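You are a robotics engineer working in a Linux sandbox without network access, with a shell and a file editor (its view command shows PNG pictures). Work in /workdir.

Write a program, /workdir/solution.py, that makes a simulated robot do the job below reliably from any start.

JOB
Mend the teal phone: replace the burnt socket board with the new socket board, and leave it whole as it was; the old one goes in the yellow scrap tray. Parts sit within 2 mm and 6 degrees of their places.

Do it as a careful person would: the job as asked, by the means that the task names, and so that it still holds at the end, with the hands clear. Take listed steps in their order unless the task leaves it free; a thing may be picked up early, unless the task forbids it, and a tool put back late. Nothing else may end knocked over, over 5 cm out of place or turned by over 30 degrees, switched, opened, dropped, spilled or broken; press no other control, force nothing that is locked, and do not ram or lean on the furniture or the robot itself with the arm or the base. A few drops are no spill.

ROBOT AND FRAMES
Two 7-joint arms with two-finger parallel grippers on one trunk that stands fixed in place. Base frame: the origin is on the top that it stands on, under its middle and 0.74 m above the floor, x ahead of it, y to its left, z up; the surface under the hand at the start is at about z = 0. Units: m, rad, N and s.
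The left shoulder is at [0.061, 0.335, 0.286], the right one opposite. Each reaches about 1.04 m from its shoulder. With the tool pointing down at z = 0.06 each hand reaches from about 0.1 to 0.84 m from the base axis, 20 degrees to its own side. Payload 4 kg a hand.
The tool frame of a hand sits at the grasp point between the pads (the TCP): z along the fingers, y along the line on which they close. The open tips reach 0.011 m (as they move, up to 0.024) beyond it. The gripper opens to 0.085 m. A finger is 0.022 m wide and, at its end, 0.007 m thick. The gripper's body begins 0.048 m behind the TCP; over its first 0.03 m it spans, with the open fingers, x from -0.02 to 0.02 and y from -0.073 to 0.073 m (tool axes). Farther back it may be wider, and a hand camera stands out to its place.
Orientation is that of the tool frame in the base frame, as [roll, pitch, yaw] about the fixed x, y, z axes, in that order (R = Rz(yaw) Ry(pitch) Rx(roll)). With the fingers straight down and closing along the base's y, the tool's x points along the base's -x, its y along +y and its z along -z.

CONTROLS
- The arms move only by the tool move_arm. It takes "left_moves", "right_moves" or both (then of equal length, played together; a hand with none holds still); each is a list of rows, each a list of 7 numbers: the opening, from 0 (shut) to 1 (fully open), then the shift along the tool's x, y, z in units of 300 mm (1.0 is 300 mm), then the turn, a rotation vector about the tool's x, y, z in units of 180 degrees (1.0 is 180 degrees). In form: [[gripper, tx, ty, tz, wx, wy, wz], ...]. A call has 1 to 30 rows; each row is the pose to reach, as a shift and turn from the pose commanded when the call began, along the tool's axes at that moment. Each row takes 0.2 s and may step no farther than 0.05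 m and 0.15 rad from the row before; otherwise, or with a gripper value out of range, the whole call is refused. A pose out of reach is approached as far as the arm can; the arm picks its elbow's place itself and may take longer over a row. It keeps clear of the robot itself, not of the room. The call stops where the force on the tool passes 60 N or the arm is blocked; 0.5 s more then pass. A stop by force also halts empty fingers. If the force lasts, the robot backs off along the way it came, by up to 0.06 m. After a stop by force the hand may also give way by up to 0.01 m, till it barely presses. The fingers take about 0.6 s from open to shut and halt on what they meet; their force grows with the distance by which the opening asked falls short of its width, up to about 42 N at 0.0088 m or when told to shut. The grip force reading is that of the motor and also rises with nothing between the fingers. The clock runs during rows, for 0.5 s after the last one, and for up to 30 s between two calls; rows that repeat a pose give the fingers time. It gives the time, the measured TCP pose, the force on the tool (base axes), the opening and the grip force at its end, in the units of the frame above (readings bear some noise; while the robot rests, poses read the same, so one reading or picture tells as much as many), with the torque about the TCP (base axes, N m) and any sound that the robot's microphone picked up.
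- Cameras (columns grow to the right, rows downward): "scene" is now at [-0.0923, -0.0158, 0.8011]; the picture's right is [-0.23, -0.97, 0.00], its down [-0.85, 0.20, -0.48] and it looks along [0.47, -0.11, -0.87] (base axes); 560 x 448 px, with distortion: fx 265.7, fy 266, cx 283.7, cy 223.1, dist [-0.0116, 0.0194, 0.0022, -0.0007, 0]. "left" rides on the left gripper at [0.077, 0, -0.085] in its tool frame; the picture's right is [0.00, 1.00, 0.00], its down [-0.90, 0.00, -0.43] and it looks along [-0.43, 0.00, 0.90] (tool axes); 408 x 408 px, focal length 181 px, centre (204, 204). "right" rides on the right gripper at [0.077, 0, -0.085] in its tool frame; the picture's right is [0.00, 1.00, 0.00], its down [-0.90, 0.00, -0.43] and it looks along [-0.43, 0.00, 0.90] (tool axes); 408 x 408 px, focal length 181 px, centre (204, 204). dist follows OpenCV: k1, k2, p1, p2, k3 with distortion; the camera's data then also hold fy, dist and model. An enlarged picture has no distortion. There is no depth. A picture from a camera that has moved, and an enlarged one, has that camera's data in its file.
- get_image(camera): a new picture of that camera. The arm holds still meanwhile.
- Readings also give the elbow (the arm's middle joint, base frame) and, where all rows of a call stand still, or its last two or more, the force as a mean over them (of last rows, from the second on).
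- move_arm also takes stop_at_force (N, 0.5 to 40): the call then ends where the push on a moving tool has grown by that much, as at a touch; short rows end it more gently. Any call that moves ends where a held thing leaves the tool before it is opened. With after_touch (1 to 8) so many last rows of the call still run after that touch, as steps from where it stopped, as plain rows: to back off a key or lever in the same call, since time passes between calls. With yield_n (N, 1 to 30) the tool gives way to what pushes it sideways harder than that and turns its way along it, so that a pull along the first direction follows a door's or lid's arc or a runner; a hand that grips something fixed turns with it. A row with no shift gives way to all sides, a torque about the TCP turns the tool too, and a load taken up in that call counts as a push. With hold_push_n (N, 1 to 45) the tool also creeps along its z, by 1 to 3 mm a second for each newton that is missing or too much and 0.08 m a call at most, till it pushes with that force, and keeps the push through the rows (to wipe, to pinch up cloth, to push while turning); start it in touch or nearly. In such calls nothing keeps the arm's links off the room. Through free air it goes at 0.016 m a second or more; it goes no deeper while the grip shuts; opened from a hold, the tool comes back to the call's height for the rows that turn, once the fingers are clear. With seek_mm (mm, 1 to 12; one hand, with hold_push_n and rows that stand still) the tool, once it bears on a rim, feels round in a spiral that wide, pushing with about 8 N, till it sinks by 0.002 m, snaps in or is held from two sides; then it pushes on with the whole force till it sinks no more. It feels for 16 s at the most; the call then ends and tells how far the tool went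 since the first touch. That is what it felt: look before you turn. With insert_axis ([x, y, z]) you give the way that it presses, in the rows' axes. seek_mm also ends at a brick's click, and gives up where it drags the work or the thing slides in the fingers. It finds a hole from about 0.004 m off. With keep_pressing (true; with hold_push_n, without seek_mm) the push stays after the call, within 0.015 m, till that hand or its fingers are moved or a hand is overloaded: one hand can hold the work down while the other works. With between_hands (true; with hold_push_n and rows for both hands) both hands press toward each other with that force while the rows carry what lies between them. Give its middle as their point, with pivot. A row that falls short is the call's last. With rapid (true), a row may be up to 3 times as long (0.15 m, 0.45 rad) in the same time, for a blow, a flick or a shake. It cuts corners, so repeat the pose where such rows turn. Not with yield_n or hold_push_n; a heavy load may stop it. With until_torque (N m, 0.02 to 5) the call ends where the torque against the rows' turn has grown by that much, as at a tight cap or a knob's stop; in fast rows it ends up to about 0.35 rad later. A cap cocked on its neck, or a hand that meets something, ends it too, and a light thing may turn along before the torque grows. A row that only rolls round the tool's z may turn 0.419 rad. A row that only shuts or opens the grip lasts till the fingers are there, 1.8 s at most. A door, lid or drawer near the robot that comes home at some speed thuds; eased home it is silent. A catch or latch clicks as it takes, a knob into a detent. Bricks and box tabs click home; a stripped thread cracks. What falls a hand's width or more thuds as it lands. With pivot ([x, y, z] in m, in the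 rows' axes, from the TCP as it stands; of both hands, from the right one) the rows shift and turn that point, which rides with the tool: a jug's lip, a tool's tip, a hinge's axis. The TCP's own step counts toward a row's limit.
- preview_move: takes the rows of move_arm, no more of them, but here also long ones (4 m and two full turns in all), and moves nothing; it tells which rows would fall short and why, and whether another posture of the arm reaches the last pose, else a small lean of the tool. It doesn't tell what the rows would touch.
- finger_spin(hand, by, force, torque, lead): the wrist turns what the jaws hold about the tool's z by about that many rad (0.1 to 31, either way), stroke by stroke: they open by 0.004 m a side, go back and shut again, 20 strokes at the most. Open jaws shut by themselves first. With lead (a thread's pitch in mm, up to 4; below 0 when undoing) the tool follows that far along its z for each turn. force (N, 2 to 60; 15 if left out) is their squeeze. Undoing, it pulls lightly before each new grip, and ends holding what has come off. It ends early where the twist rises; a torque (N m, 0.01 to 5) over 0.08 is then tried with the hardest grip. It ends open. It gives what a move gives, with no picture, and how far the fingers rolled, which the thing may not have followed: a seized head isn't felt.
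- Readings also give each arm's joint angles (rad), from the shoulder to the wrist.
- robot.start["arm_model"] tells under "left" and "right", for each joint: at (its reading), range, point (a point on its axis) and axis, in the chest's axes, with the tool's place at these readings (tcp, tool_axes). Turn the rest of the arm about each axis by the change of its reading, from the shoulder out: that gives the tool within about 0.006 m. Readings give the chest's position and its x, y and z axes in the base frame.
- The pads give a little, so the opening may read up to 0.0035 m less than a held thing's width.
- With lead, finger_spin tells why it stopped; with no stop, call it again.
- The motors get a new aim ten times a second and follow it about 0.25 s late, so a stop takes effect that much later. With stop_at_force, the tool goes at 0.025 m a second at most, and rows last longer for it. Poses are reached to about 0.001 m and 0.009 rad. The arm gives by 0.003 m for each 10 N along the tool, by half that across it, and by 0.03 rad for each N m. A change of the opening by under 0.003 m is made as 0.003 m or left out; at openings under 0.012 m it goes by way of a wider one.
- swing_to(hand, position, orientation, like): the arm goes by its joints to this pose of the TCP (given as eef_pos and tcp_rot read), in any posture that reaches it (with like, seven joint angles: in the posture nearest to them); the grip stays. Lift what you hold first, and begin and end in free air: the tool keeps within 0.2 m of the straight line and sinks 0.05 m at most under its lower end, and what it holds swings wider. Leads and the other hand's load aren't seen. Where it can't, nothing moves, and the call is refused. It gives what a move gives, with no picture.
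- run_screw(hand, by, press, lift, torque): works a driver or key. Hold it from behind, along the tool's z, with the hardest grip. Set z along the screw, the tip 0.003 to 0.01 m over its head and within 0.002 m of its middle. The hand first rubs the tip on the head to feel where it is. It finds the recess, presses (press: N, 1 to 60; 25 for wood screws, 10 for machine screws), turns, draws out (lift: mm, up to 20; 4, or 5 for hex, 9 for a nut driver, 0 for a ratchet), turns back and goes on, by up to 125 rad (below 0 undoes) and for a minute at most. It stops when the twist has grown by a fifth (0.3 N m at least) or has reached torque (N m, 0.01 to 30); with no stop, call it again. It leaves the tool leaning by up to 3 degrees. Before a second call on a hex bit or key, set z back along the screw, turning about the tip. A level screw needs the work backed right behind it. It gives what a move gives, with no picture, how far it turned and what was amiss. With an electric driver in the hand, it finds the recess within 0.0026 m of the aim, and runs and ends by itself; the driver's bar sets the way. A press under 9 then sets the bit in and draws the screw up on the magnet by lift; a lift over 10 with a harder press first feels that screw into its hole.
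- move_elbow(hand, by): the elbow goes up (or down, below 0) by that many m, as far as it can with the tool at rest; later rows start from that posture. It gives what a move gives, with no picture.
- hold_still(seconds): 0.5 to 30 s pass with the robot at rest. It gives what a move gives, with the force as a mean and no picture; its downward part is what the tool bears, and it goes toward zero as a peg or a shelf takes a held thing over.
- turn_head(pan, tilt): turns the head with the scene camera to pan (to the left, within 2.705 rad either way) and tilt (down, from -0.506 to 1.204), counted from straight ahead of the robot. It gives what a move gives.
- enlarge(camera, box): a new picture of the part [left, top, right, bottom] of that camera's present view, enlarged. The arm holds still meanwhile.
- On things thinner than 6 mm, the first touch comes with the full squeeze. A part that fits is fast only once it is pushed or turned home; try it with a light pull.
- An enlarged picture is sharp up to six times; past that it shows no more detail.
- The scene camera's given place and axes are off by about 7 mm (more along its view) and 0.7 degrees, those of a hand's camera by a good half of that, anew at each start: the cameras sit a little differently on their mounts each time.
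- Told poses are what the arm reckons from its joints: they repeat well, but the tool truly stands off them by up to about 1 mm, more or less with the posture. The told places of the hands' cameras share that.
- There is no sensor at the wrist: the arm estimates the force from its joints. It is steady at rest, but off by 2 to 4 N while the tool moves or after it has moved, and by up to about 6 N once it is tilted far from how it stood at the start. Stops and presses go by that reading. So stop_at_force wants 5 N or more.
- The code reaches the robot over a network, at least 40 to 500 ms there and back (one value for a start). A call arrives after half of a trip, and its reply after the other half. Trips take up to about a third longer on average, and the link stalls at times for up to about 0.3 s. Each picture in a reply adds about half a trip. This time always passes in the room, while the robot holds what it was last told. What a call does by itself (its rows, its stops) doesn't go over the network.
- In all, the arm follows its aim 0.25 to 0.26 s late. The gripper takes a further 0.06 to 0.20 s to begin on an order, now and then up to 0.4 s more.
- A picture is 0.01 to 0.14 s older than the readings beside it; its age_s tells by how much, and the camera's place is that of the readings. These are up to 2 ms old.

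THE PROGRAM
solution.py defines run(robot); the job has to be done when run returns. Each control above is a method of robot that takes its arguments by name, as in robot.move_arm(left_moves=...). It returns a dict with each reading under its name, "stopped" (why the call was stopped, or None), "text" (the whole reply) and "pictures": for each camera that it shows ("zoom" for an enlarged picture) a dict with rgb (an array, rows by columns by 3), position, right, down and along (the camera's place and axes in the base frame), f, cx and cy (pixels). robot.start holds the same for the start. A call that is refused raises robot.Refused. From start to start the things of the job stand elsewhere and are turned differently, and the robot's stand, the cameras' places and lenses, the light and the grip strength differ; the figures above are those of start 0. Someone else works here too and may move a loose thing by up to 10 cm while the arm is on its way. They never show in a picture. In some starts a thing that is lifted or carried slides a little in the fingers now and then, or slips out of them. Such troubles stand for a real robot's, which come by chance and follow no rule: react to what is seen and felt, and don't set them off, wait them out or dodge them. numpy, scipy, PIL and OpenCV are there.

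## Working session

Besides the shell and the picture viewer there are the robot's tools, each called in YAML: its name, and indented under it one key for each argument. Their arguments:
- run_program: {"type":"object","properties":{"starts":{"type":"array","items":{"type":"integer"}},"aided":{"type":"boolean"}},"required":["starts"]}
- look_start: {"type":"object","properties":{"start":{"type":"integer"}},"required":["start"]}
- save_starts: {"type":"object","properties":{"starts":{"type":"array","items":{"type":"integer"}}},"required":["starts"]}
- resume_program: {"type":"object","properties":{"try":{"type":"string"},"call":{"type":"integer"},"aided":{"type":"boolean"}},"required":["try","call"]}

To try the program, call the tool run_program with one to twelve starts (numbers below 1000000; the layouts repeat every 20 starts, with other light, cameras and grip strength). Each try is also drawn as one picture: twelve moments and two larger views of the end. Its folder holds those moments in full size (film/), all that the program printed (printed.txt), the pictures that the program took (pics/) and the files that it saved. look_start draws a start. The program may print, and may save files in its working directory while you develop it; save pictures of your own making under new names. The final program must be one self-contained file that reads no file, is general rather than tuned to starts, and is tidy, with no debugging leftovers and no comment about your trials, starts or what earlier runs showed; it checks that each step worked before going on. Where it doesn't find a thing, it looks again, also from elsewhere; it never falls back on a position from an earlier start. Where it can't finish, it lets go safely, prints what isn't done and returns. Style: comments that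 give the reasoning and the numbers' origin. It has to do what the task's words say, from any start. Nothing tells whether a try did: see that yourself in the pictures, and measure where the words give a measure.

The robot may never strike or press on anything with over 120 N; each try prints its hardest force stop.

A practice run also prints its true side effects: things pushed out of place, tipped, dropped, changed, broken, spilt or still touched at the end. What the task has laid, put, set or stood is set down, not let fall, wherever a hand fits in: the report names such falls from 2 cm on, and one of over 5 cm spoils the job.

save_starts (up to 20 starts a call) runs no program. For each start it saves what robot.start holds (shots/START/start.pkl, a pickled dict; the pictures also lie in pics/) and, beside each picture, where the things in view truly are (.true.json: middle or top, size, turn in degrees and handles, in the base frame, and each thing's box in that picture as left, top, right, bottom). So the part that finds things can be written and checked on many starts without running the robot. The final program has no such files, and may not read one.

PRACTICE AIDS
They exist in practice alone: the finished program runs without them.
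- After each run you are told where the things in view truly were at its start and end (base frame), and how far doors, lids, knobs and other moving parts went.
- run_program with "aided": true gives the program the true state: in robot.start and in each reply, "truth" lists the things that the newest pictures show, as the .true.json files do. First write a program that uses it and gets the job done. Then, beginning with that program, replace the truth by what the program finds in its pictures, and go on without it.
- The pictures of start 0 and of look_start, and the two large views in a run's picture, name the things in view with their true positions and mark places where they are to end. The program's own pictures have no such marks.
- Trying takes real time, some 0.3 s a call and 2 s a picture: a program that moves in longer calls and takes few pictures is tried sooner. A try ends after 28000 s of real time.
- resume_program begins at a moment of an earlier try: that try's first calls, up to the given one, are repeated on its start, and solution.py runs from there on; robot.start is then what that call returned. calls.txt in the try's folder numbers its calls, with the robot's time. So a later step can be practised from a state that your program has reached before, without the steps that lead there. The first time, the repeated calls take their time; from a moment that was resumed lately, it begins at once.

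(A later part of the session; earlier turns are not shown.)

run_program:
  starts: [60,61,62,63,64,65,66,67,68,69]

```text
start 60: the program ran to its end; ended at 225 s after 171 calls; force stops 0; side effects: none; picture: runs/042_start60/film.png
truly, at the start (base frame, m): new socket board middle [0.163, 0.103, 0.015], turned -63.0 degrees; teal phone back middle [0.274, -0.04, 0.031], turned -90.0 degrees; yellow scrap tray top [0.305, -0.197, 0.004], turned -84.0 degrees; pencil middle [0.599, 0.236, 0.089], turned -9.0 degrees; pen middle [0.613, 0.208, 0.075], turned 49.0 degrees; blue metal sleeve middle [0.381, 0.285, 0.043], turned -90.0 degrees; purple round cell middle [0.304, 0.241, 0.037], turned -90.0 degrees; pen middle [0.639, 0.204, 0.075], turned 111.0 degrees; leaflet middle [0.512, -0.064, 0.133], turned -78.0 degrees; marker pen middle [0.627, 0.247, 0.072], turned 37.0 degrees; purple round cell middle [0.304, 0.273, 0.037], turned -90.0 degrees; pencil middle [0.662, 0.225, 0.089], turned 170.0 degrees; pen middle [0.649, 0.252, 0.075], turned -132.0 degrees; purple round cell middle [0.304, 0.305, 0.037], turned -90.0 degrees; pot of pens middle [0.63, 0.231, 0.049], turned -70.0 degrees; purple round cell middle [0.304, 0.337, 0.037], turned -90.0 degrees
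truly, at the end (base frame, m): teal phone back middle [0.274, -0.04, 0.031], turned -90.0 degrees; burnt socket board middle [0.325, -0.2, 0.006], turned -24.0 degrees; yellow scrap tray top [0.305, -0.197, 0.004], turned -84.0 degrees; yellow scrap tray middle [0.305, -0.197, 0.011], turned -84.0 degrees; leaflet middle [0.512, -0.064, 0.133], turned -78.0 degrees; small parts board middle [0.163, 0.103, 0.007], turned -63.0 degrees; orange dust cap middle [0.234, 0.22, 0.005], turned -90.0 degrees; purple round cell middle [0.304, 0.241, 0.037], turned -90.0 degrees; purple round cell middle [0.304, 0.369, 0.037], turned -90.0 degrees; purple round cell middle [0.304, 0.337, 0.037], turned -90.0 degrees; orange dust cap middle [0.179, 0.22, 0.005], turned -90.0 degrees; blue metal sleeve middle [0.381, 0.285, 0.043], turned -90.0 degrees; purple round cell middle [0.304, 0.305, 0.037], turned -90.0 degrees; purple round cell middle [0.304, 0.273, 0.037], turned -90.0 degrees; leaflet middle [0.548, 0.5, 0.133], turned -90.0 degrees; black cell holder middle [0.304, 0.305, 0.008], turned -90.0 degrees
Trying again: the phone back slipped out of the fingers.
Trying again: the burnt board slipped out of the fingers.
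The phone is mended.

start 61: the program ran to its end; ended at 232 s after 160 calls; force stops 0; side effects: none; picture: runs/042_start61/film.png
truly, at the start (base frame, m): new socket board middle [0.223, 0.094, 0.015], turned -119.0 degrees; teal phone back middle [0.274, -0.04, 0.031], turned -90.0 degrees; yellow scrap tray top [0.153, -0.177, 0.004], turned -110.0 degrees; leaflet middle [0.488, -0.149, 0.133], turned -87.0 degrees; pencil middle [0.599, 0.236, 0.089], turned -9.0 degrees; pen middle [0.613, 0.208, 0.075], turned 49.0 degrees; blue metal sleeve middle [0.381, 0.285, 0.043], turned -90.0 degrees; pen middle [0.639, 0.204, 0.075], turned 111.0 degrees; pencil middle [0.662, 0.225, 0.089], turned 170.0 degrees; purple round cell middle [0.304, 0.241, 0.037], turned -90.0 degrees; marker pen middle [0.627, 0.247, 0.072], turned 37.0 degrees; pen middle [0.649, 0.252, 0.075], turned -132.0 degrees; purple round cell middle [0.304, 0.273, 0.037], turned -90.0 degrees; pot of pens middle [0.63, 0.231, 0.049], turned -70.0 degrees; purple round cell middle [0.304, 0.305, 0.037], turned -90.0 degrees; purple round cell middle [0.304, 0.337, 0.037], turned -90.0 degrees
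truly, at the end (base frame, m): new socket board middle [0.223, -0.04, 0.03], turned -90.0 degrees; teal phone back middle [0.274, -0.04, 0.031], turned -90.0 degrees; burnt socket board middle [0.147, -0.186, 0.006], turned -30.0 degrees; yellow scrap tray top [0.153, -0.177, 0.004], turned -110.0 degrees; small parts board middle [0.223, 0.094, 0.007], turned -119.0 degrees; yellow scrap tray middle [0.153, -0.177, 0.011], turned -110.0 degrees; leaflet middle [0.488, -0.149, 0.133], turned -87.0 degrees; orange dust cap middle [0.234, 0.22, 0.005], turned -90.0 degrees; purple round cell middle [0.304, 0.241, 0.037], turned -90.0 degrees; purple round cell middle [0.304, 0.369, 0.037], turned -90.0 degrees; purple round cell middle [0.304, 0.337, 0.037], turned -90.0 degrees; orange dust cap middle [0.179, 0.22, 0.005], turned -90.0 degrees; blue metal sleeve middle [0.381, 0.285, 0.043], turned -90.0 degrees; purple round cell middle [0.304, 0.305, 0.037], turned -90.0 degrees; purple round cell middle [0.304, 0.273, 0.037], turned -90.0 degrees; leaflet middle [0.548, 0.5, 0.133], turned -90.0 degrees
The phone is mended.

start 62: the program ran to its end; ended at 189 s after 160 calls; force stops 0; side effects: none; picture: runs/042_start62/film.png
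truly, at the start (base frame, m): new socket board middle [0.192, -0.1, 0.015], turned -119.0 degrees; teal phone back middle [0.324, -0.14, 0.031], turned -90.0 degrees; yellow scrap tray top [0.36, -0.313, 0.004], turned -73.0 degrees; leaflet middle [0.588, -0.251, 0.133], turned -96.0 degrees; pencil middle [0.649, 0.136, 0.089], turned -9.0 degrees; pen middle [0.663, 0.108, 0.075], turned 49.0 degrees; purple round cell middle [0.354, 0.141, 0.037], turned -90.0 degrees; pen middle [0.689, 0.104, 0.075], turned 111.0 degrees; yellow scrap tray middle [0.36, -0.313, 0.011], turned -73.0 degrees; blue metal sleeve middle [0.431, 0.185, 0.043], turned -90.0 degrees; purple round cell middle [0.354, 0.173, 0.037], turned -90.0 degrees; pencil middle [0.712, 0.125, 0.089], turned 170.0 degrees; marker pen middle [0.677, 0.147, 0.072], turned 37.0 degrees; pen middle [0.699, 0.152, 0.075], turned -132.0 degrees; purple round cell middle [0.354, 0.205, 0.037], turned -90.0 degrees; orange dust cap middle [0.284, 0.12, 0.005], turned -90.0 degrees
truly, at the end (base frame, m): new socket board middle [0.273, -0.14, 0.03], turned -91.0 degrees; teal phone back middle [0.324, -0.14, 0.031], turned -90.0 degrees; burnt socket board middle [0.366, -0.314, 0.006], turned -74.0 degrees; yellow scrap tray top [0.36, -0.313, 0.004], turned -73.0 degrees; small parts board middle [0.192, -0.1, 0.007], turned -119.0 degrees; yellow scrap tray middle [0.36, -0.313, 0.011], turned -73.0 degrees; leaflet middle [0.588, -0.251, 0.133], turned -96.0 degrees; orange dust cap middle [0.284, 0.12, 0.005], turned -90.0 degrees; purple round cell middle [0.354, 0.141, 0.037], turned -90.0 degrees; orange dust cap middle [0.229, 0.12, 0.005], turned -90.0 degrees; purple round cell middle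 [0.354, 0.269, 0.037], turned -90.0 degrees; steel assembly stand middle [0.314, 0.4, 0.009], turned -90.0 degrees; purple round cell middle [0.354, 0.173, 0.037], turned -90.0 degrees; purple round cell middle [0.354, 0.237, 0.037], turned -90.0 degrees; leaflet middle [0.598, 0.4, 0.133], turned -90.0 degrees; blue metal sleeve middle [0.431, 0.185, 0.043], turned -90.0 degrees
The phone is mended.

start 63: the program ran to its end; ended at 261 s after 196 calls; force stops 0; side effects: none; picture: runs/042_start63/film.png
truly, at the start (base frame, m): new socket board middle [0.317, 0.138, 0.015], turned -75.0 degrees; teal phone back middle [0.274, -0.04, 0.031], turned -90.0 degrees; yellow scrap tray top [0.149, -0.161, 0.004], turned -60.0 degrees; pencil middle [0.599, 0.236, 0.089], turned -9.0 degrees; pen middle [0.613, 0.208, 0.075], turned 49.0 degrees; blue metal sleeve middle [0.381, 0.285, 0.043], turned -90.0 degrees; purple round cell middle [0.304, 0.241, 0.037], turned -90.0 degrees; pen middle [0.639, 0.204, 0.075], turned 111.0 degrees; small parts board middle [0.317, 0.138, 0.007], turned -75.0 degrees; marker pen middle [0.627, 0.247, 0.072], turned 37.0 degrees; purple round cell middle [0.304, 0.273, 0.037], turned -90.0 degrees; pencil middle [0.662, 0.225, 0.089], turned 170.0 degrees; pen middle [0.649, 0.252, 0.075], turned -132.0 degrees; leaflet middle [0.549, -0.149, 0.133], turned -92.0 degrees; purple round cell middle [0.304, 0.305, 0.037], turned -90.0 degrees; pot of pens middle [0.63, 0.231, 0.049], turned -70.0 degrees
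truly, at the end (base frame, m): new socket board middle [0.223, -0.04, 0.03], turned -90.0 degrees; teal phone back middle [0.274, -0.04, 0.031], turned -90.0 degrees; burnt socket board middle [0.151, -0.175, 0.006], turned -29.0 degrees; yellow scrap tray top [0.149, -0.161, 0.004], turned -60.0 degrees; yellow scrap tray middle [0.149, -0.161, 0.011], turned -60.0 degrees; small parts board middle [0.317, 0.138, 0.007], turned -75.0 degrees; leaflet middle [0.549, -0.149, 0.133], turned -92.0 degrees; orange dust cap middle [0.234, 0.22, 0.005], turned -90.0 degrees; purple round cell middle [0.304, 0.241, 0.037], turned -90.0 degrees; purple round cell middle [0.304, 0.369, 0.037], turned -90.0 degrees; purple round cell middle [0.304, 0.337, 0.037], turned -90.0 degrees; orange dust cap middle [0.179, 0.22, 0.005], turned -90.0 degrees; blue metal sleeve middle [0.381, 0.285, 0.043], turned -90.0 degrees; purple round cell middle [0.304, 0.305, 0.037], turned -90.0 degrees; purple round cell middle [0.304, 0.273, 0.037], turned -90.0 degrees; leaflet middle [0.548, 0.5, 0.133], turned -90.0 degrees
Trying again: the new board slipped out of the fingers.
Trying again: the fingers missed the phone back.
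The phone is mended.

start 64: the program ran to its end; ended at 216 s after 163 calls; force stops 0; side effects: none; picture: runs/042_start64/film.png
truly, at the start (base frame, m): new socket board middle [0.128, 0.075, 0.015], turned -122.0 degrees; teal phone back middle [0.274, -0.04, 0.031], turned -90.0 degrees; yellow scrap tray top [0.215, -0.232, 0.004], turned -99.0 degrees; purple round cell middle [0.304, 0.241, 0.037], turned -90.0 degrees; blue metal sleeve middle [0.381, 0.285, 0.043], turned -90.0 degrees; leaflet middle [0.528, -0.096, 0.133], turned -81.0 degrees; purple round cell middle [0.304, 0.273, 0.037], turned -90.0 degrees; pencil middle [0.599, 0.236, 0.089], turned -9.0 degrees; purple round cell middle [0.304, 0.305, 0.037], turned -90.0 degrees; pen middle [0.613, 0.208, 0.075], turned 49.0 degrees; orange dust cap middle [0.234, 0.22, 0.005], turned -90.0 degrees; yellow scrap tray middle [0.215, -0.232, 0.011], turned -99.0 degrees; purple round cell middle [0.304, 0.337, 0.037], turned -90.0 degrees; pen middle [0.639, 0.204, 0.075], turned 111.0 degrees; black cell holder middle [0.304, 0.305, 0.008], turned -90.0 degrees; orange dust cap middle [0.179, 0.22, 0.005], turned -90.0 degrees
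truly, at the end (base frame, m): new socket board middle [0.223, -0.04, 0.03], turned -90.0 degrees; teal phone back middle [0.274, -0.04, 0.031], turned -90.0 degrees; burnt socket board middle [0.207, -0.238, 0.006], turned -56.0 degrees; yellow scrap tray top [0.215, -0.232, 0.004], turned -99.0 degrees; small parts board middle [0.128, 0.075, 0.007], turned -122.0 degrees; yellow scrap tray middle [0.215, -0.232, 0.011], turned -99.0 degrees; leaflet middle [0.528, -0.096, 0.133], turned -81.0 degrees; orange dust cap middle [0.234, 0.22, 0.005], turned -90.0 degrees; purple round cell middle [0.304, 0.241, 0.037], turned -90.0 degrees; purple round cell middle [0.304, 0.369, 0.037], turned -90.0 degrees; purple round cell middle [0.304, 0.337, 0.037], turned -90.0 degrees; orange dust cap middle [0.179, 0.22, 0.005], turned -90.0 degrees; blue metal sleeve middle [0.381, 0.285, 0.043], turned -90.0 degrees; purple round cell middle [0.304, 0.305, 0.037], turned -90.0 degrees; purple round cell middle [0.304, 0.273, 0.037], turned -90.0 degrees; leaflet middle [0.548, 0.5, 0.133], turned -90.0 degrees
The phone is mended.

start 65: the program ran to its end; ended at 209 s after 160 calls; force stops 0; side effects: none; picture: runs/042_start65/film.png
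truly, at the start (base frame, m): new socket board middle [0.178, 0.097, 0.015], turned -105.0 degrees; teal phone back middle [0.274, -0.04, 0.031], turned -90.0 degrees; yellow scrap tray top [0.287, -0.18, 0.004], turned -65.0 degrees; pencil middle [0.599, 0.236, 0.089], turned -9.0 degrees; pen middle [0.613, 0.208, 0.075], turned 49.0 degrees; blue metal sleeve middle [0.381, 0.285, 0.043], turned -90.0 degrees; purple round cell middle [0.304, 0.241, 0.037], turned -90.0 degrees; pen middle [0.639, 0.204, 0.075], turned 111.0 degrees; purple round cell middle [0.304, 0.273, 0.037], turned -90.0 degrees; marker pen middle [0.627, 0.247, 0.072], turned 37.0 degrees; pencil middle [0.662, 0.225, 0.089], turned 170.0 degrees; pen middle [0.649, 0.252, 0.075], turned -132.0 degrees; purple round cell middle [0.304, 0.305, 0.037], turned -90.0 degrees; pot of pens middle [0.63, 0.231, 0.049], turned -70.0 degrees; leaflet middle [0.485, -0.099, 0.133], turned -92.0 degrees; purple round cell middle [0.304, 0.337, 0.037], turned -90.0 degrees
truly, at the end (base frame, m): teal phone back middle [0.274, -0.04, 0.031], turned -90.0 degrees; burnt socket board middle [0.287, -0.176, 0.006], turned -64.0 degrees; yellow scrap tray top [0.287, -0.18, 0.004], turned -65.0 degrees; yellow scrap tray middle [0.287, -0.18, 0.011], turned -65.0 degrees; leaflet middle [0.485, -0.099, 0.133], turned -92.0 degrees; small parts board middle [0.178, 0.097, 0.007], turned -105.0 degrees; orange dust cap middle [0.234, 0.22, 0.005], turned -90.0 degrees; purple round cell middle [0.304, 0.241, 0.037], turned -90.0 degrees; purple round cell middle [0.304, 0.369, 0.037], turned -90.0 degrees; purple round cell middle [0.304, 0.337, 0.037], turned -90.0 degrees; orange dust cap middle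 [0.179, 0.22, 0.005], turned -90.0 degrees; blue metal sleeve middle [0.381, 0.285, 0.043], turned -90.0 degrees; purple round cell middle [0.304, 0.305, 0.037], turned -90.0 degrees; purple round cell middle [0.304, 0.273, 0.037], turned -90.0 degrees; leaflet middle [0.548, 0.5, 0.133], turned -90.0 degrees; black cell holder middle [0.304, 0.305, 0.008], turned -90.0 degrees
The phone is mended.

start 66: the program ran to its end; ended at 224 s after 162 calls; force stops 0; side effects: none; picture: runs/042_start66/film.png
truly, at the start (base frame, m): new socket board middle [0.164, 0.06, 0.015], turned -80.0 degrees; teal phone back middle [0.274, -0.04, 0.031], turned -90.0 degrees; yellow scrap tray top [0.292, -0.238, 0.004], turned -83.0 degrees; leaflet middle [0.554, -0.165, 0.133], turned -89.0 degrees; yellow scrap tray middle [0.292, -0.238, 0.011], turned -83.0 degrees; pencil middle [0.599, 0.236, 0.089], turned -9.0 degrees; pen middle [0.613, 0.208, 0.075], turned 49.0 degrees; pen middle [0.639, 0.204, 0.075], turned 111.0 degrees; pencil middle [0.662, 0.225, 0.089], turned 170.0 degrees; marker pen middle [0.627, 0.247, 0.072], turned 37.0 degrees; blue metal sleeve middle [0.381, 0.285, 0.043], turned -90.0 degrees; pot of pens middle [0.63, 0.231, 0.049], turned -70.0 degrees; purple round cell middle [0.304, 0.241, 0.037], turned -90.0 degrees; purple round cell middle [0.304, 0.273, 0.037], turned -90.0 degrees; purple round cell middle [0.304, 0.305, 0.037], turned -90.0 degrees
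truly, at the end (base frame, m): teal phone back middle [0.274, -0.04, 0.031], turned -90.0 degrees; burnt socket board middle [0.287, -0.24, 0.006], turned -68.0 degrees; yellow scrap tray top [0.292, -0.238, 0.004], turned -83.0 degrees; small parts board middle [0.164, 0.06, 0.007], turned -80.0 degrees; yellow scrap tray middle [0.292, -0.238, 0.011], turned -83.0 degrees; leaflet middle [0.554, -0.165, 0.133], turned -89.0 degrees; orange dust cap middle [0.234, 0.22, 0.005], turned -90.0 degrees; purple round cell middle [0.304, 0.241, 0.037], turned -90.0 degrees; purple round cell middle [0.304, 0.369, 0.037], turned -90.0 degrees; purple round cell middle [0.304, 0.337, 0.037], turned -90.0 degrees; orange dust cap middle [0.179, 0.22, 0.005], turned -90.0 degrees; blue metal sleeve middle [0.381, 0.285, 0.043], turned -90.0 degrees; purple round cell middle [0.304, 0.305, 0.037], turned -90.0 degrees; purple round cell middle [0.304, 0.273, 0.037], turned -90.0 degrees; leaflet middle [0.548, 0.5, 0.133], turned -90.0 degrees; black cell holder middle [0.304, 0.305, 0.008], turned -90.0 degrees
The phone is mended.

start 67: the program ran to its end; ended at 199 s after 160 calls; force stops 0; side effects: none; picture: runs/042_start67/film.png
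truly, at the start (base frame, m): new socket board middle [0.199, 0.118, 0.015], turned -113.0 degrees; teal phone back middle [0.274, -0.04, 0.031], turned -90.0 degrees; yellow scrap tray top [0.18, -0.216, 0.004], turned -68.0 degrees; pencil middle [0.599, 0.236, 0.089], turned -9.0 degrees; pen middle [0.613, 0.208, 0.075], turned 49.0 degrees; blue metal sleeve middle [0.381, 0.285, 0.043], turned -90.0 degrees; pen middle [0.639, 0.204, 0.075], turned 111.0 degrees; purple round cell middle [0.304, 0.241, 0.037], turned -90.0 degrees; marker pen middle [0.627, 0.247, 0.072], turned 37.0 degrees; pencil middle [0.662, 0.225, 0.089], turned 170.0 degrees; purple round cell middle [0.304, 0.273, 0.037], turned -90.0 degrees; pen middle [0.649, 0.252, 0.075], turned -132.0 degrees; pot of pens middle [0.63, 0.231, 0.049], turned -70.0 degrees; leaflet middle [0.483, -0.144, 0.133], turned -99.0 degrees; purple round cell middle [0.304, 0.305, 0.037], turned -90.0 degrees; purple round cell middle [0.304, 0.337, 0.037], turned -90.0 degrees
truly, at the end (base frame, m): teal phone back middle [0.274, -0.04, 0.031], turned -90.0 degrees; burnt socket board middle [0.178, -0.218, 0.006], turned -46.0 degrees; yellow scrap tray top [0.18, -0.216, 0.004], turned -68.0 degrees; leaflet middle [0.483, -0.144, 0.133], turned -99.0 degrees; small parts board middle [0.199, 0.118, 0.007], turned -113.0 degrees; yellow scrap tray middle [0.18, -0.216, 0.011], turned -68.0 degrees; orange dust cap middle [0.234, 0.22, 0.005], turned -90.0 degrees; purple round cell middle [0.304, 0.241, 0.037], turned -90.0 degrees; purple round cell middle [0.304, 0.369, 0.037], turned -90.0 degrees; purple round cell middle [0.304, 0.337, 0.037], turned -90.0 degrees; orange dust cap middle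 [0.179, 0.22, 0.005], turned -90.0 degrees; blue metal sleeve middle [0.381, 0.285, 0.043], turned -90.0 degrees; purple round cell middle [0.304, 0.305, 0.037], turned -90.0 degrees; purple round cell middle [0.304, 0.273, 0.037], turned -90.0 degrees; leaflet middle [0.548, 0.5, 0.133], turned -90.0 degrees; black cell holder middle [0.304, 0.305, 0.008], turned -90.0 degrees
The phone is mended.

start 68: the program ran to its end; ended at 252 s after 159 calls; force stops 0; side effects: none; picture: runs/042_start68/film.png
truly, at the start (base frame, m): new socket board middle [0.28, 0.093, 0.015], turned -83.0 degrees; teal phone back middle [0.324, -0.09, 0.031], turned -90.0 degrees; yellow scrap tray top [0.147, -0.094, 0.004], turned -107.0 degrees; blue metal sleeve middle [0.431, 0.235, 0.043], turned -90.0 degrees; purple round cell middle [0.354, 0.191, 0.037], turned -90.0 degrees; purple round cell middle [0.354, 0.223, 0.037], turned -90.0 degrees; pencil middle [0.649, 0.186, 0.089], turned -9.0 degrees; purple round cell middle [0.354, 0.255, 0.037], turned -90.0 degrees; pen middle [0.663, 0.158, 0.075], turned 49.0 degrees; leaflet middle [0.566, -0.181, 0.133], turned -89.0 degrees; purple round cell middle [0.354, 0.287, 0.037], turned -90.0 degrees; black cell holder middle [0.354, 0.255, 0.008], turned -90.0 degrees; pen middle [0.689, 0.154, 0.075], turned 111.0 degrees; orange dust cap middle [0.284, 0.17, 0.005], turned -90.0 degrees; small parts board middle [0.28, 0.093, 0.007], turned -83.0 degrees; marker pen middle [0.677, 0.197, 0.072], turned 37.0 degrees
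truly, at the end (base frame, m): new socket board middle [0.273, -0.09, 0.03], turned -90.0 degrees; teal phone back middle [0.324, -0.09, 0.031], turned -90.0 degrees; burnt socket board middle [0.142, -0.106, 0.006], turned -20.0 degrees; yellow scrap tray top [0.147, -0.094, 0.004], turned -107.0 degrees; yellow scrap tray middle [0.147, -0.094, 0.011], turned -107.0 degrees; small parts board middle [0.28, 0.093, 0.007], turned -83.0 degrees; leaflet middle [0.566, -0.181, 0.133], turned -89.0 degrees; orange dust cap middle [0.284, 0.17, 0.005], turned -90.0 degrees; purple round cell middle [0.354, 0.191, 0.037], turned -90.0 degrees; purple round cell middle [0.354, 0.319, 0.037], turned -90.0 degrees; orange dust cap middle [0.229, 0.17, 0.005], turned -90.0 degrees; purple round cell middle [0.354, 0.287, 0.037], turned -90.0 degrees; purple round cell middle [0.354, 0.223, 0.037], turned -90.0 degrees; purple round cell middle [0.354, 0.255, 0.037], turned -90.0 degrees; steel assembly stand middle [0.314, 0.45, 0.009], turned -90.0 degrees; blue metal sleeve middle [0.431, 0.235, 0.043], turned -90.0 degrees
The phone is mended.

start 69: the program ran to its end; ended at 195 s after 161 calls; force stops 0; side effects: none; picture: runs/042_start69/film.png
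truly, at the start (base frame, m): new socket board middle [0.218, 0.126, 0.015], turned -80.0 degrees; teal phone back middle [0.274, -0.04, 0.031], turned -90.0 degrees; yellow scrap tray top [0.22, -0.21, 0.004], turned -112.0 degrees; pencil middle [0.599, 0.236, 0.089], turned -9.0 degrees; leaflet middle [0.511, -0.141, 0.133], turned -85.0 degrees; pen middle [0.613, 0.208, 0.075], turned 49.0 degrees; pen middle [0.639, 0.204, 0.075], turned 111.0 degrees; blue metal sleeve middle [0.381, 0.285, 0.043], turned -90.0 degrees; pencil middle [0.662, 0.225, 0.089], turned 170.0 degrees; marker pen middle [0.627, 0.247, 0.072], turned 37.0 degrees; purple round cell middle [0.304, 0.241, 0.037], turned -90.0 degrees; pen middle [0.649, 0.252, 0.075], turned -132.0 degrees; purple round cell middle [0.304, 0.273, 0.037], turned -90.0 degrees; yellow scrap tray middle [0.22, -0.21, 0.011], turned -112.0 degrees; pot of pens middle [0.63, 0.231, 0.049], turned -70.0 degrees; purple round cell middle [0.304, 0.305, 0.037], turned -90.0 degrees
truly, at the end (base frame, m): new socket board middle [0.223, -0.04, 0.03], turned -90.0 degrees; teal phone back middle [0.274, -0.04, 0.031], turned -90.0 degrees; burnt socket board middle [0.212, -0.209, 0.006], turned -50.0 degrees; yellow scrap tray top [0.22, -0.21, 0.004], turned -111.0 degrees; small parts board middle [0.218, 0.126, 0.007], turned -80.0 degrees; yellow scrap tray middle [0.22, -0.21, 0.011], turned -111.0 degrees; leaflet middle [0.511, -0.141, 0.133], turned -85.0 degrees; orange dust cap middle [0.234, 0.22, 0.005], turned -90.0 degrees; purple round cell middle [0.304, 0.241, 0.037], turned -90.0 degrees; purple round cell middle [0.304, 0.369, 0.037], turned -90.0 degrees; purple round cell middle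 [0.304, 0.337, 0.037], turned -90.0 degrees; orange dust cap middle [0.179, 0.22, 0.005], turned -90.0 degrees; blue metal sleeve middle [0.381, 0.285, 0.043], turned -90.0 degrees; purple round cell middle [0.304, 0.305, 0.037], turned -90.0 degrees; purple round cell middle [0.304, 0.273, 0.037], turned -90.0 degrees; leaflet middle [0.548, 0.5, 0.133], turned -90.0 degrees
The phone is mended.
```

```bash
cd /workdir && ls runs/042_start65/pics | head -100; cat runs/042_start65/calls.txt | cut -c1-110 | sed -n 1,175p; cat dev/pv.py; cat dev/ev.sh
```

```text
000_left.json
000_left.png
000_right.json
000_right.png
000_scene.json
000_scene.png
009_right.json
009_right.png
011_right.json
011_right.png
012_zoom.json
012_zoom.png
013_zoom.json
013_zoom.png
020_zoom.json
020_zoom.png
022_zoom.json
022_zoom.png
024_zoom.json
024_zoom.png
028_zoom.json
028_zoom.png
030_zoom.json
030_zoom.png
037_zoom.json
037_zoom.png
049_zoom.json
049_zoom.png
051_zoom.json
051_zoom.png
058_zoom.json
058_zoom.png
071_zoom.json
071_zoom.png
073_zoom.json
073_zoom.png
080_zoom.json
080_zoom.png
085_right.json
085_right.png
094_zoom.json
094_zoom.png
096_zoom.json
096_zoom.png
103_zoom.json
103_zoom.png
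109_zoom.json
109_zoom.png
119_zoom.json
119_zoom.png
121_zoom.json
121_zoom.png
128_zoom.json
128_zoom.png
134_zoom.json
134_zoom.png
143_zoom.json
143_zoom.png
155_zoom.json
155_zoom.png
157_zoom.json
157_zoom.png
164_zoom.json
164_zoom.png
170_zoom.json
170_zoom.png
177_zoom.json
177_zoom.png
187_zoom.json
187_zoom.png
1 1.3 s move_arm
2 2.2 s move_arm
3 5.2 s swing_to
4 7.4 s move_arm
5 15.4 s swing_to
6 16.9 s move_arm
7 17.1 s get_image
8 18.1 s move_arm
9 18.4 s get_image
10 18.7 s enlarge
11 19.1 s enlarge
12 25.5 s move_arm
13 28.1 s move_arm
14 29.9 s move_arm
15 31.5 s move_arm
16 31.8 s enlarge
17 33.2 s move_arm
18 33.4 s enlarge
19 34.6 s move_arm
20 34.9 s enlarge
21 36.4 s move_arm
22 37.7 s move_arm
23 37.9 s enlarge
24 39.0 s move_arm
25 39.2 s enlarge
26 40.3 s move_arm
27 41.8 s move_arm
28 43.1 s move_arm
29 44.3 s move_arm
30 45.6 s move_arm
31 45.9 s enlarge
32 48.4 s move_arm
33 49.4 s move_arm
34 51.1 s move_arm
35 53.4 s move_arm
36 55.2 s move_arm
37 56.3 s move_arm
38 58.2 s move_arm
39 59.2 s move_arm
40 59.4 s enlarge
41 61.3 s move_arm
42 61.5 s enlarge
43 62.6 s move_arm
44 64.0 s move_arm
45 65.2 s move_arm
46 66.5 s move_arm
47 67.8 s move_arm
48 68.0 s enlarge
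49 70.5 s move_arm
50 71.5 s move_arm
51 73.1 s move_arm
52 75.3 s move_arm
53 77.3 s move_arm
54 78.8 s move_arm
55 80.4 s move_arm
56 82.3 s move_arm
57 83.3 s move_arm
58 83.6 s enlarge
59 85.2 s move_arm
60 85.4 s enlarge
61 86.4 s move_arm
62 87.8 s move_arm
63 88.9 s move_arm
64 90.2 s move_arm
65 91.4 s move_arm
66 91.6 s enlarge
67 94.2 s move_arm
68 95.2 s move_arm
69 97.1 s move_arm
70 97.3 s get_image
71 99.8 s move_arm
72 101.9 s move_arm
73 103.3 s move_arm
74 104.7 s move_arm
75 106.5 s move_arm
76 107.4 s move_arm
77 107.6 s enlarge
78 110.2 s move_arm
79 110.5 s enlarge
80 111.5 s move_arm
81 113.6 s move_arm
82 114.7 s move_arm
83 116.0 s move_arm
84 117.4 s move_arm
85 117.6 s enlarge
86 120.3 s move_arm
87 121.4 s move_arm
88 123.3 s move_arm
89 124.3 s move_arm
90 124.5 s enlarge
91 126.2 s move_arm
92 127.1 s move_arm
93 129.0 s move_arm
94 130.4 s move_arm
95 131.7 s move_arm
96 133.0 s move_arm
97 134.0 s move_arm
98 134.2 s enlarge
99 135.7 s move_arm
100 135.9 s enlarge
101 137.1 s move_arm
102 139.5 s move_arm
103 140.7 s move_arm
104 141.8 s move_arm
105 142.9 s move_arm
106 143.1 s enlarge
107 145.6 s move_arm
108 147.2 s move_arm
109 148.7 s move_arm
110 149.6 s move_arm
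111 150.0 s enlarge
112 151.2 s move_arm
113 152.2 s move_arm
114 153.9 s move_arm
115 155.4 s move_arm
116 156.5 s move_arm
117 157.8 s move_arm
118 158.8 s move_arm
119 159.0 s enlarge
120 160.0 s move_arm
121 161.4 s move_arm
122 162.7 s move_arm
123 164.4 s move_arm
124 165.6 s move_arm
125 166.7 s move_arm
126 167.8 s move_arm
127 169.6 s move_arm
128 170.5 s move_arm
129 171.9 s move_arm
130 172.2 s enlarge
131 173.8 s move_arm
132 174.1 s enlarge
133 175.2 s move_arm
134 177.8 s move_arm
135 178.9 s move_arm
136 180.2 s move_arm
137 181.5 s move_arm
138 181.8 s enlarge
139 184.2 s move_arm
140 185.8 s move_arm
141 187.4 s move_arm
142 188.6 s move_arm
143 188.8 s enlarge
144 190.0 s move_arm
145 190.9 s move_arm
146 192.4 s move_arm
147 193.8 s move_arm
148 195.1 s move_arm
149 196.0 s move_arm
150 196.3 s enlarge
151 197.3 s move_arm
152 199.1 s move_arm
153 200.3 s move_arm
154 202.0 s move_arm
155 203.1 s move_arm
156 204.7 s move_arm
157 205.6 s move_arm
158 207.0 s move_arm
159 207.2 s enlarge
160 208.7 s move_arm
"""pv.py out.png run cols size n1 n2 ... : montage of the views with these call numbers"""
import sys,pickle,cv2,numpy as np
out,run,cols,size=sys.argv[1],sys.argv[2],int(sys.argv[3]),int(sys.argv[4])
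P={p['n']:p for p in pickle.load(open(f'runs/{run}/views.pkl','rb'))}
ims=[]
for n in sys.argv[5:]:
    p=P[int(n)]; im=cv2.resize(p['rgb'],(size,size),interpolation=cv2.INTER_CUBIC)[...,::-1].copy()
    cv2.putText(im,f"{n} {p['who'][:22]}",(4,14),0,0.45,(0,255,255),1); ims.append(im)
while len(ims)%cols: ims.append(np.zeros_like(ims[0]))
cv2.imwrite(out,np.vstack([np.hstack(ims[i:i+cols]) for i in range(0,len(ims),cols)]))
#!/bin/bash
# ev.sh run [from-pattern] : events
grep -n '!!!!\|====\|RECOG' runs/$1/log.txt | grep -v BRING | sed 's/np.float64//g; s/  */ /g' | cut -c1-${W:-150}
```

View /workdir/runs/042_start60/film.png

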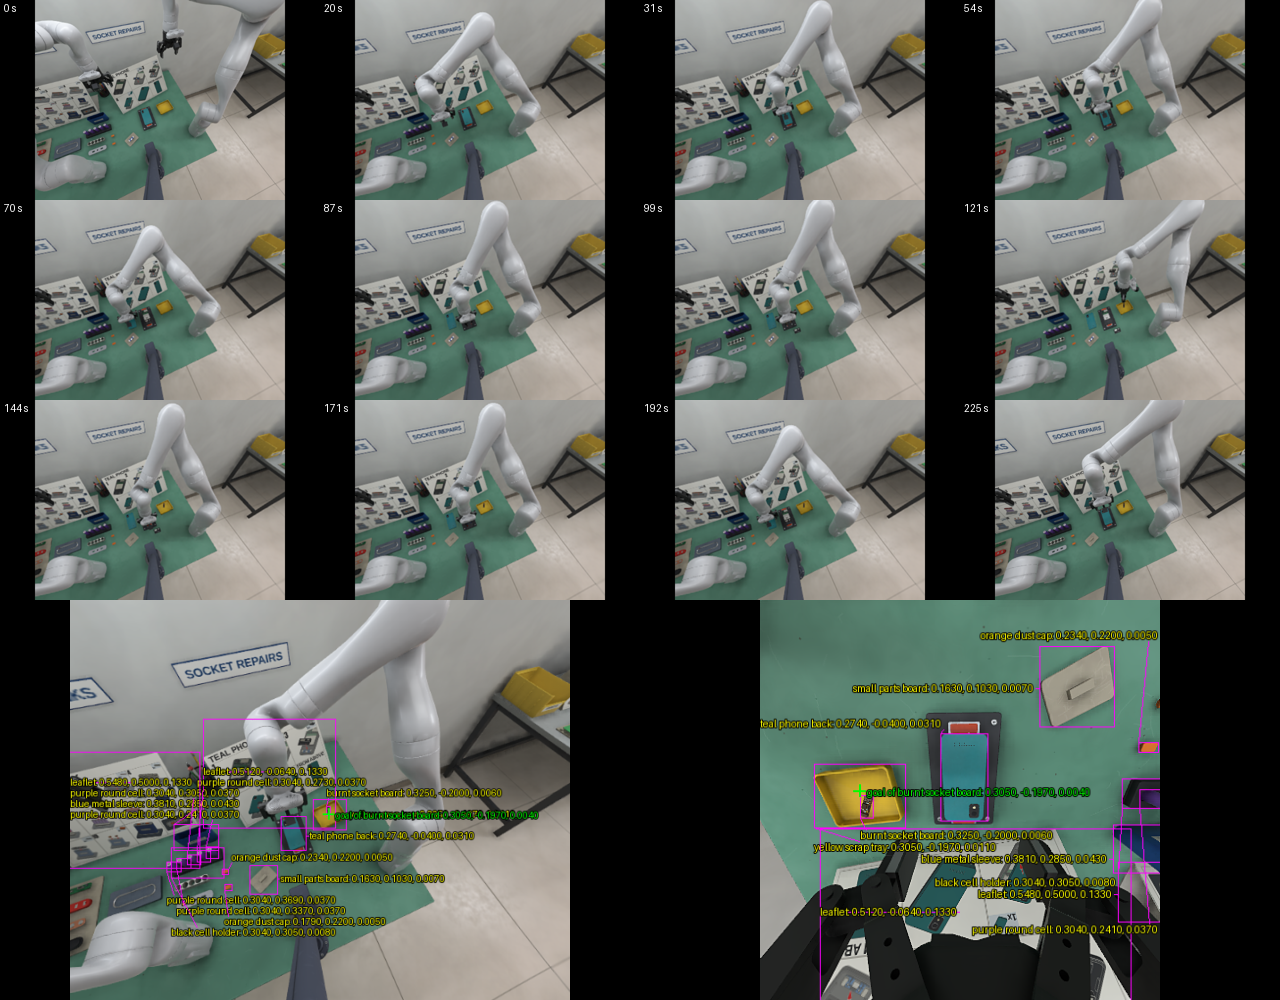

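```bash
cd /workdir && cat > dev/mont.py <<'EOF'
"""mont.py out.png cols size file... : montage with file names"""
import sys, cv2, numpy as np
out, cols, size = sys.argv[1], int(sys.argv[2]), int(sys.argv[3])
ims = []
for f in sys.argv[4:]:
    im = cv2.resize(cv2.imread(f), (size, size), interpolation=cv2.INTER_AREA)
    lab = f.split('/')[1].split('_')[1] + ' ' + f.split('/')[-1][:3]
    cv2.putText(im, lab, (4, 14), 0, 0.45, (0, 255, 255), 1)
    ims.append(im)
while len(ims) % cols:
    ims.append(np.zeros_like(ims[0]))
cv2.imwrite(out, np.vstack([np.hstack(ims[i:i + cols]) for i in range(0, len(ims), cols)]))
EOF
python3 dev/mont.py /tmp/m65.png 6 250 $(ls runs/042_start65/pics/*.png | tail -18)
```

```text
(no output)
```

View /tmp/m65.png

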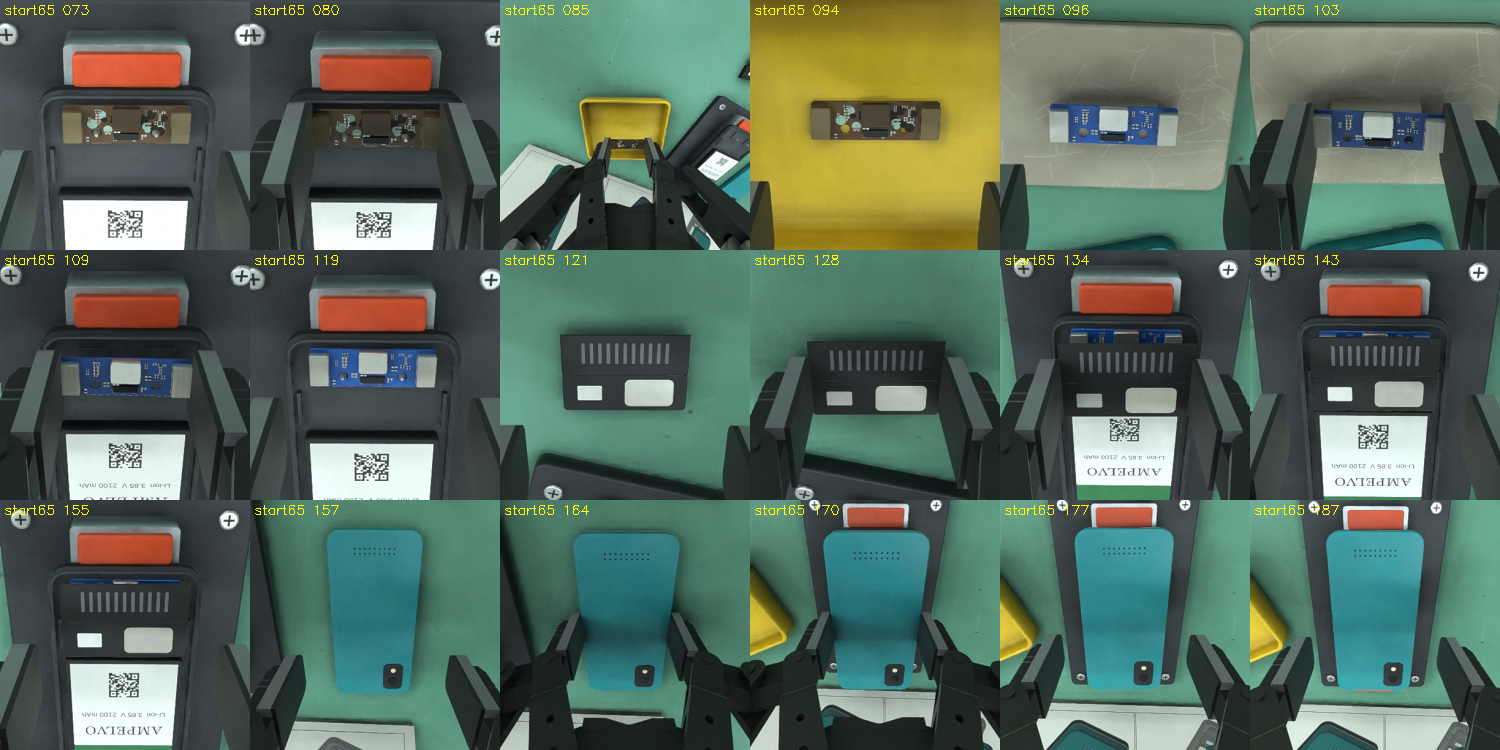

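```bash
cd /workdir && F=""; for k in 11 6 1; do for r in 041_start56 041_start58 042_start60 042_start66 042_start67; do F="$F $(ls runs/$r/pics/*.png | tail -$k | head -1)"; done; done; python3 dev/mont.py /tmp/mA.png 5 300 $F
python3 dev/mont.py /tmp/m63.png 8 200 $(ls runs/042_start63/pics/*.png | tail -32)
python3 dev/mont.py /tmp/m60.png 8 200 $(ls runs/042_start60/pics/*.png | sed -n 4,27p)
python3 dev/mont.py /tmp/m51.png 8 200 $(ls runs/041_start51/pics/*.png | tail -24)
```

```text
(no output)
```

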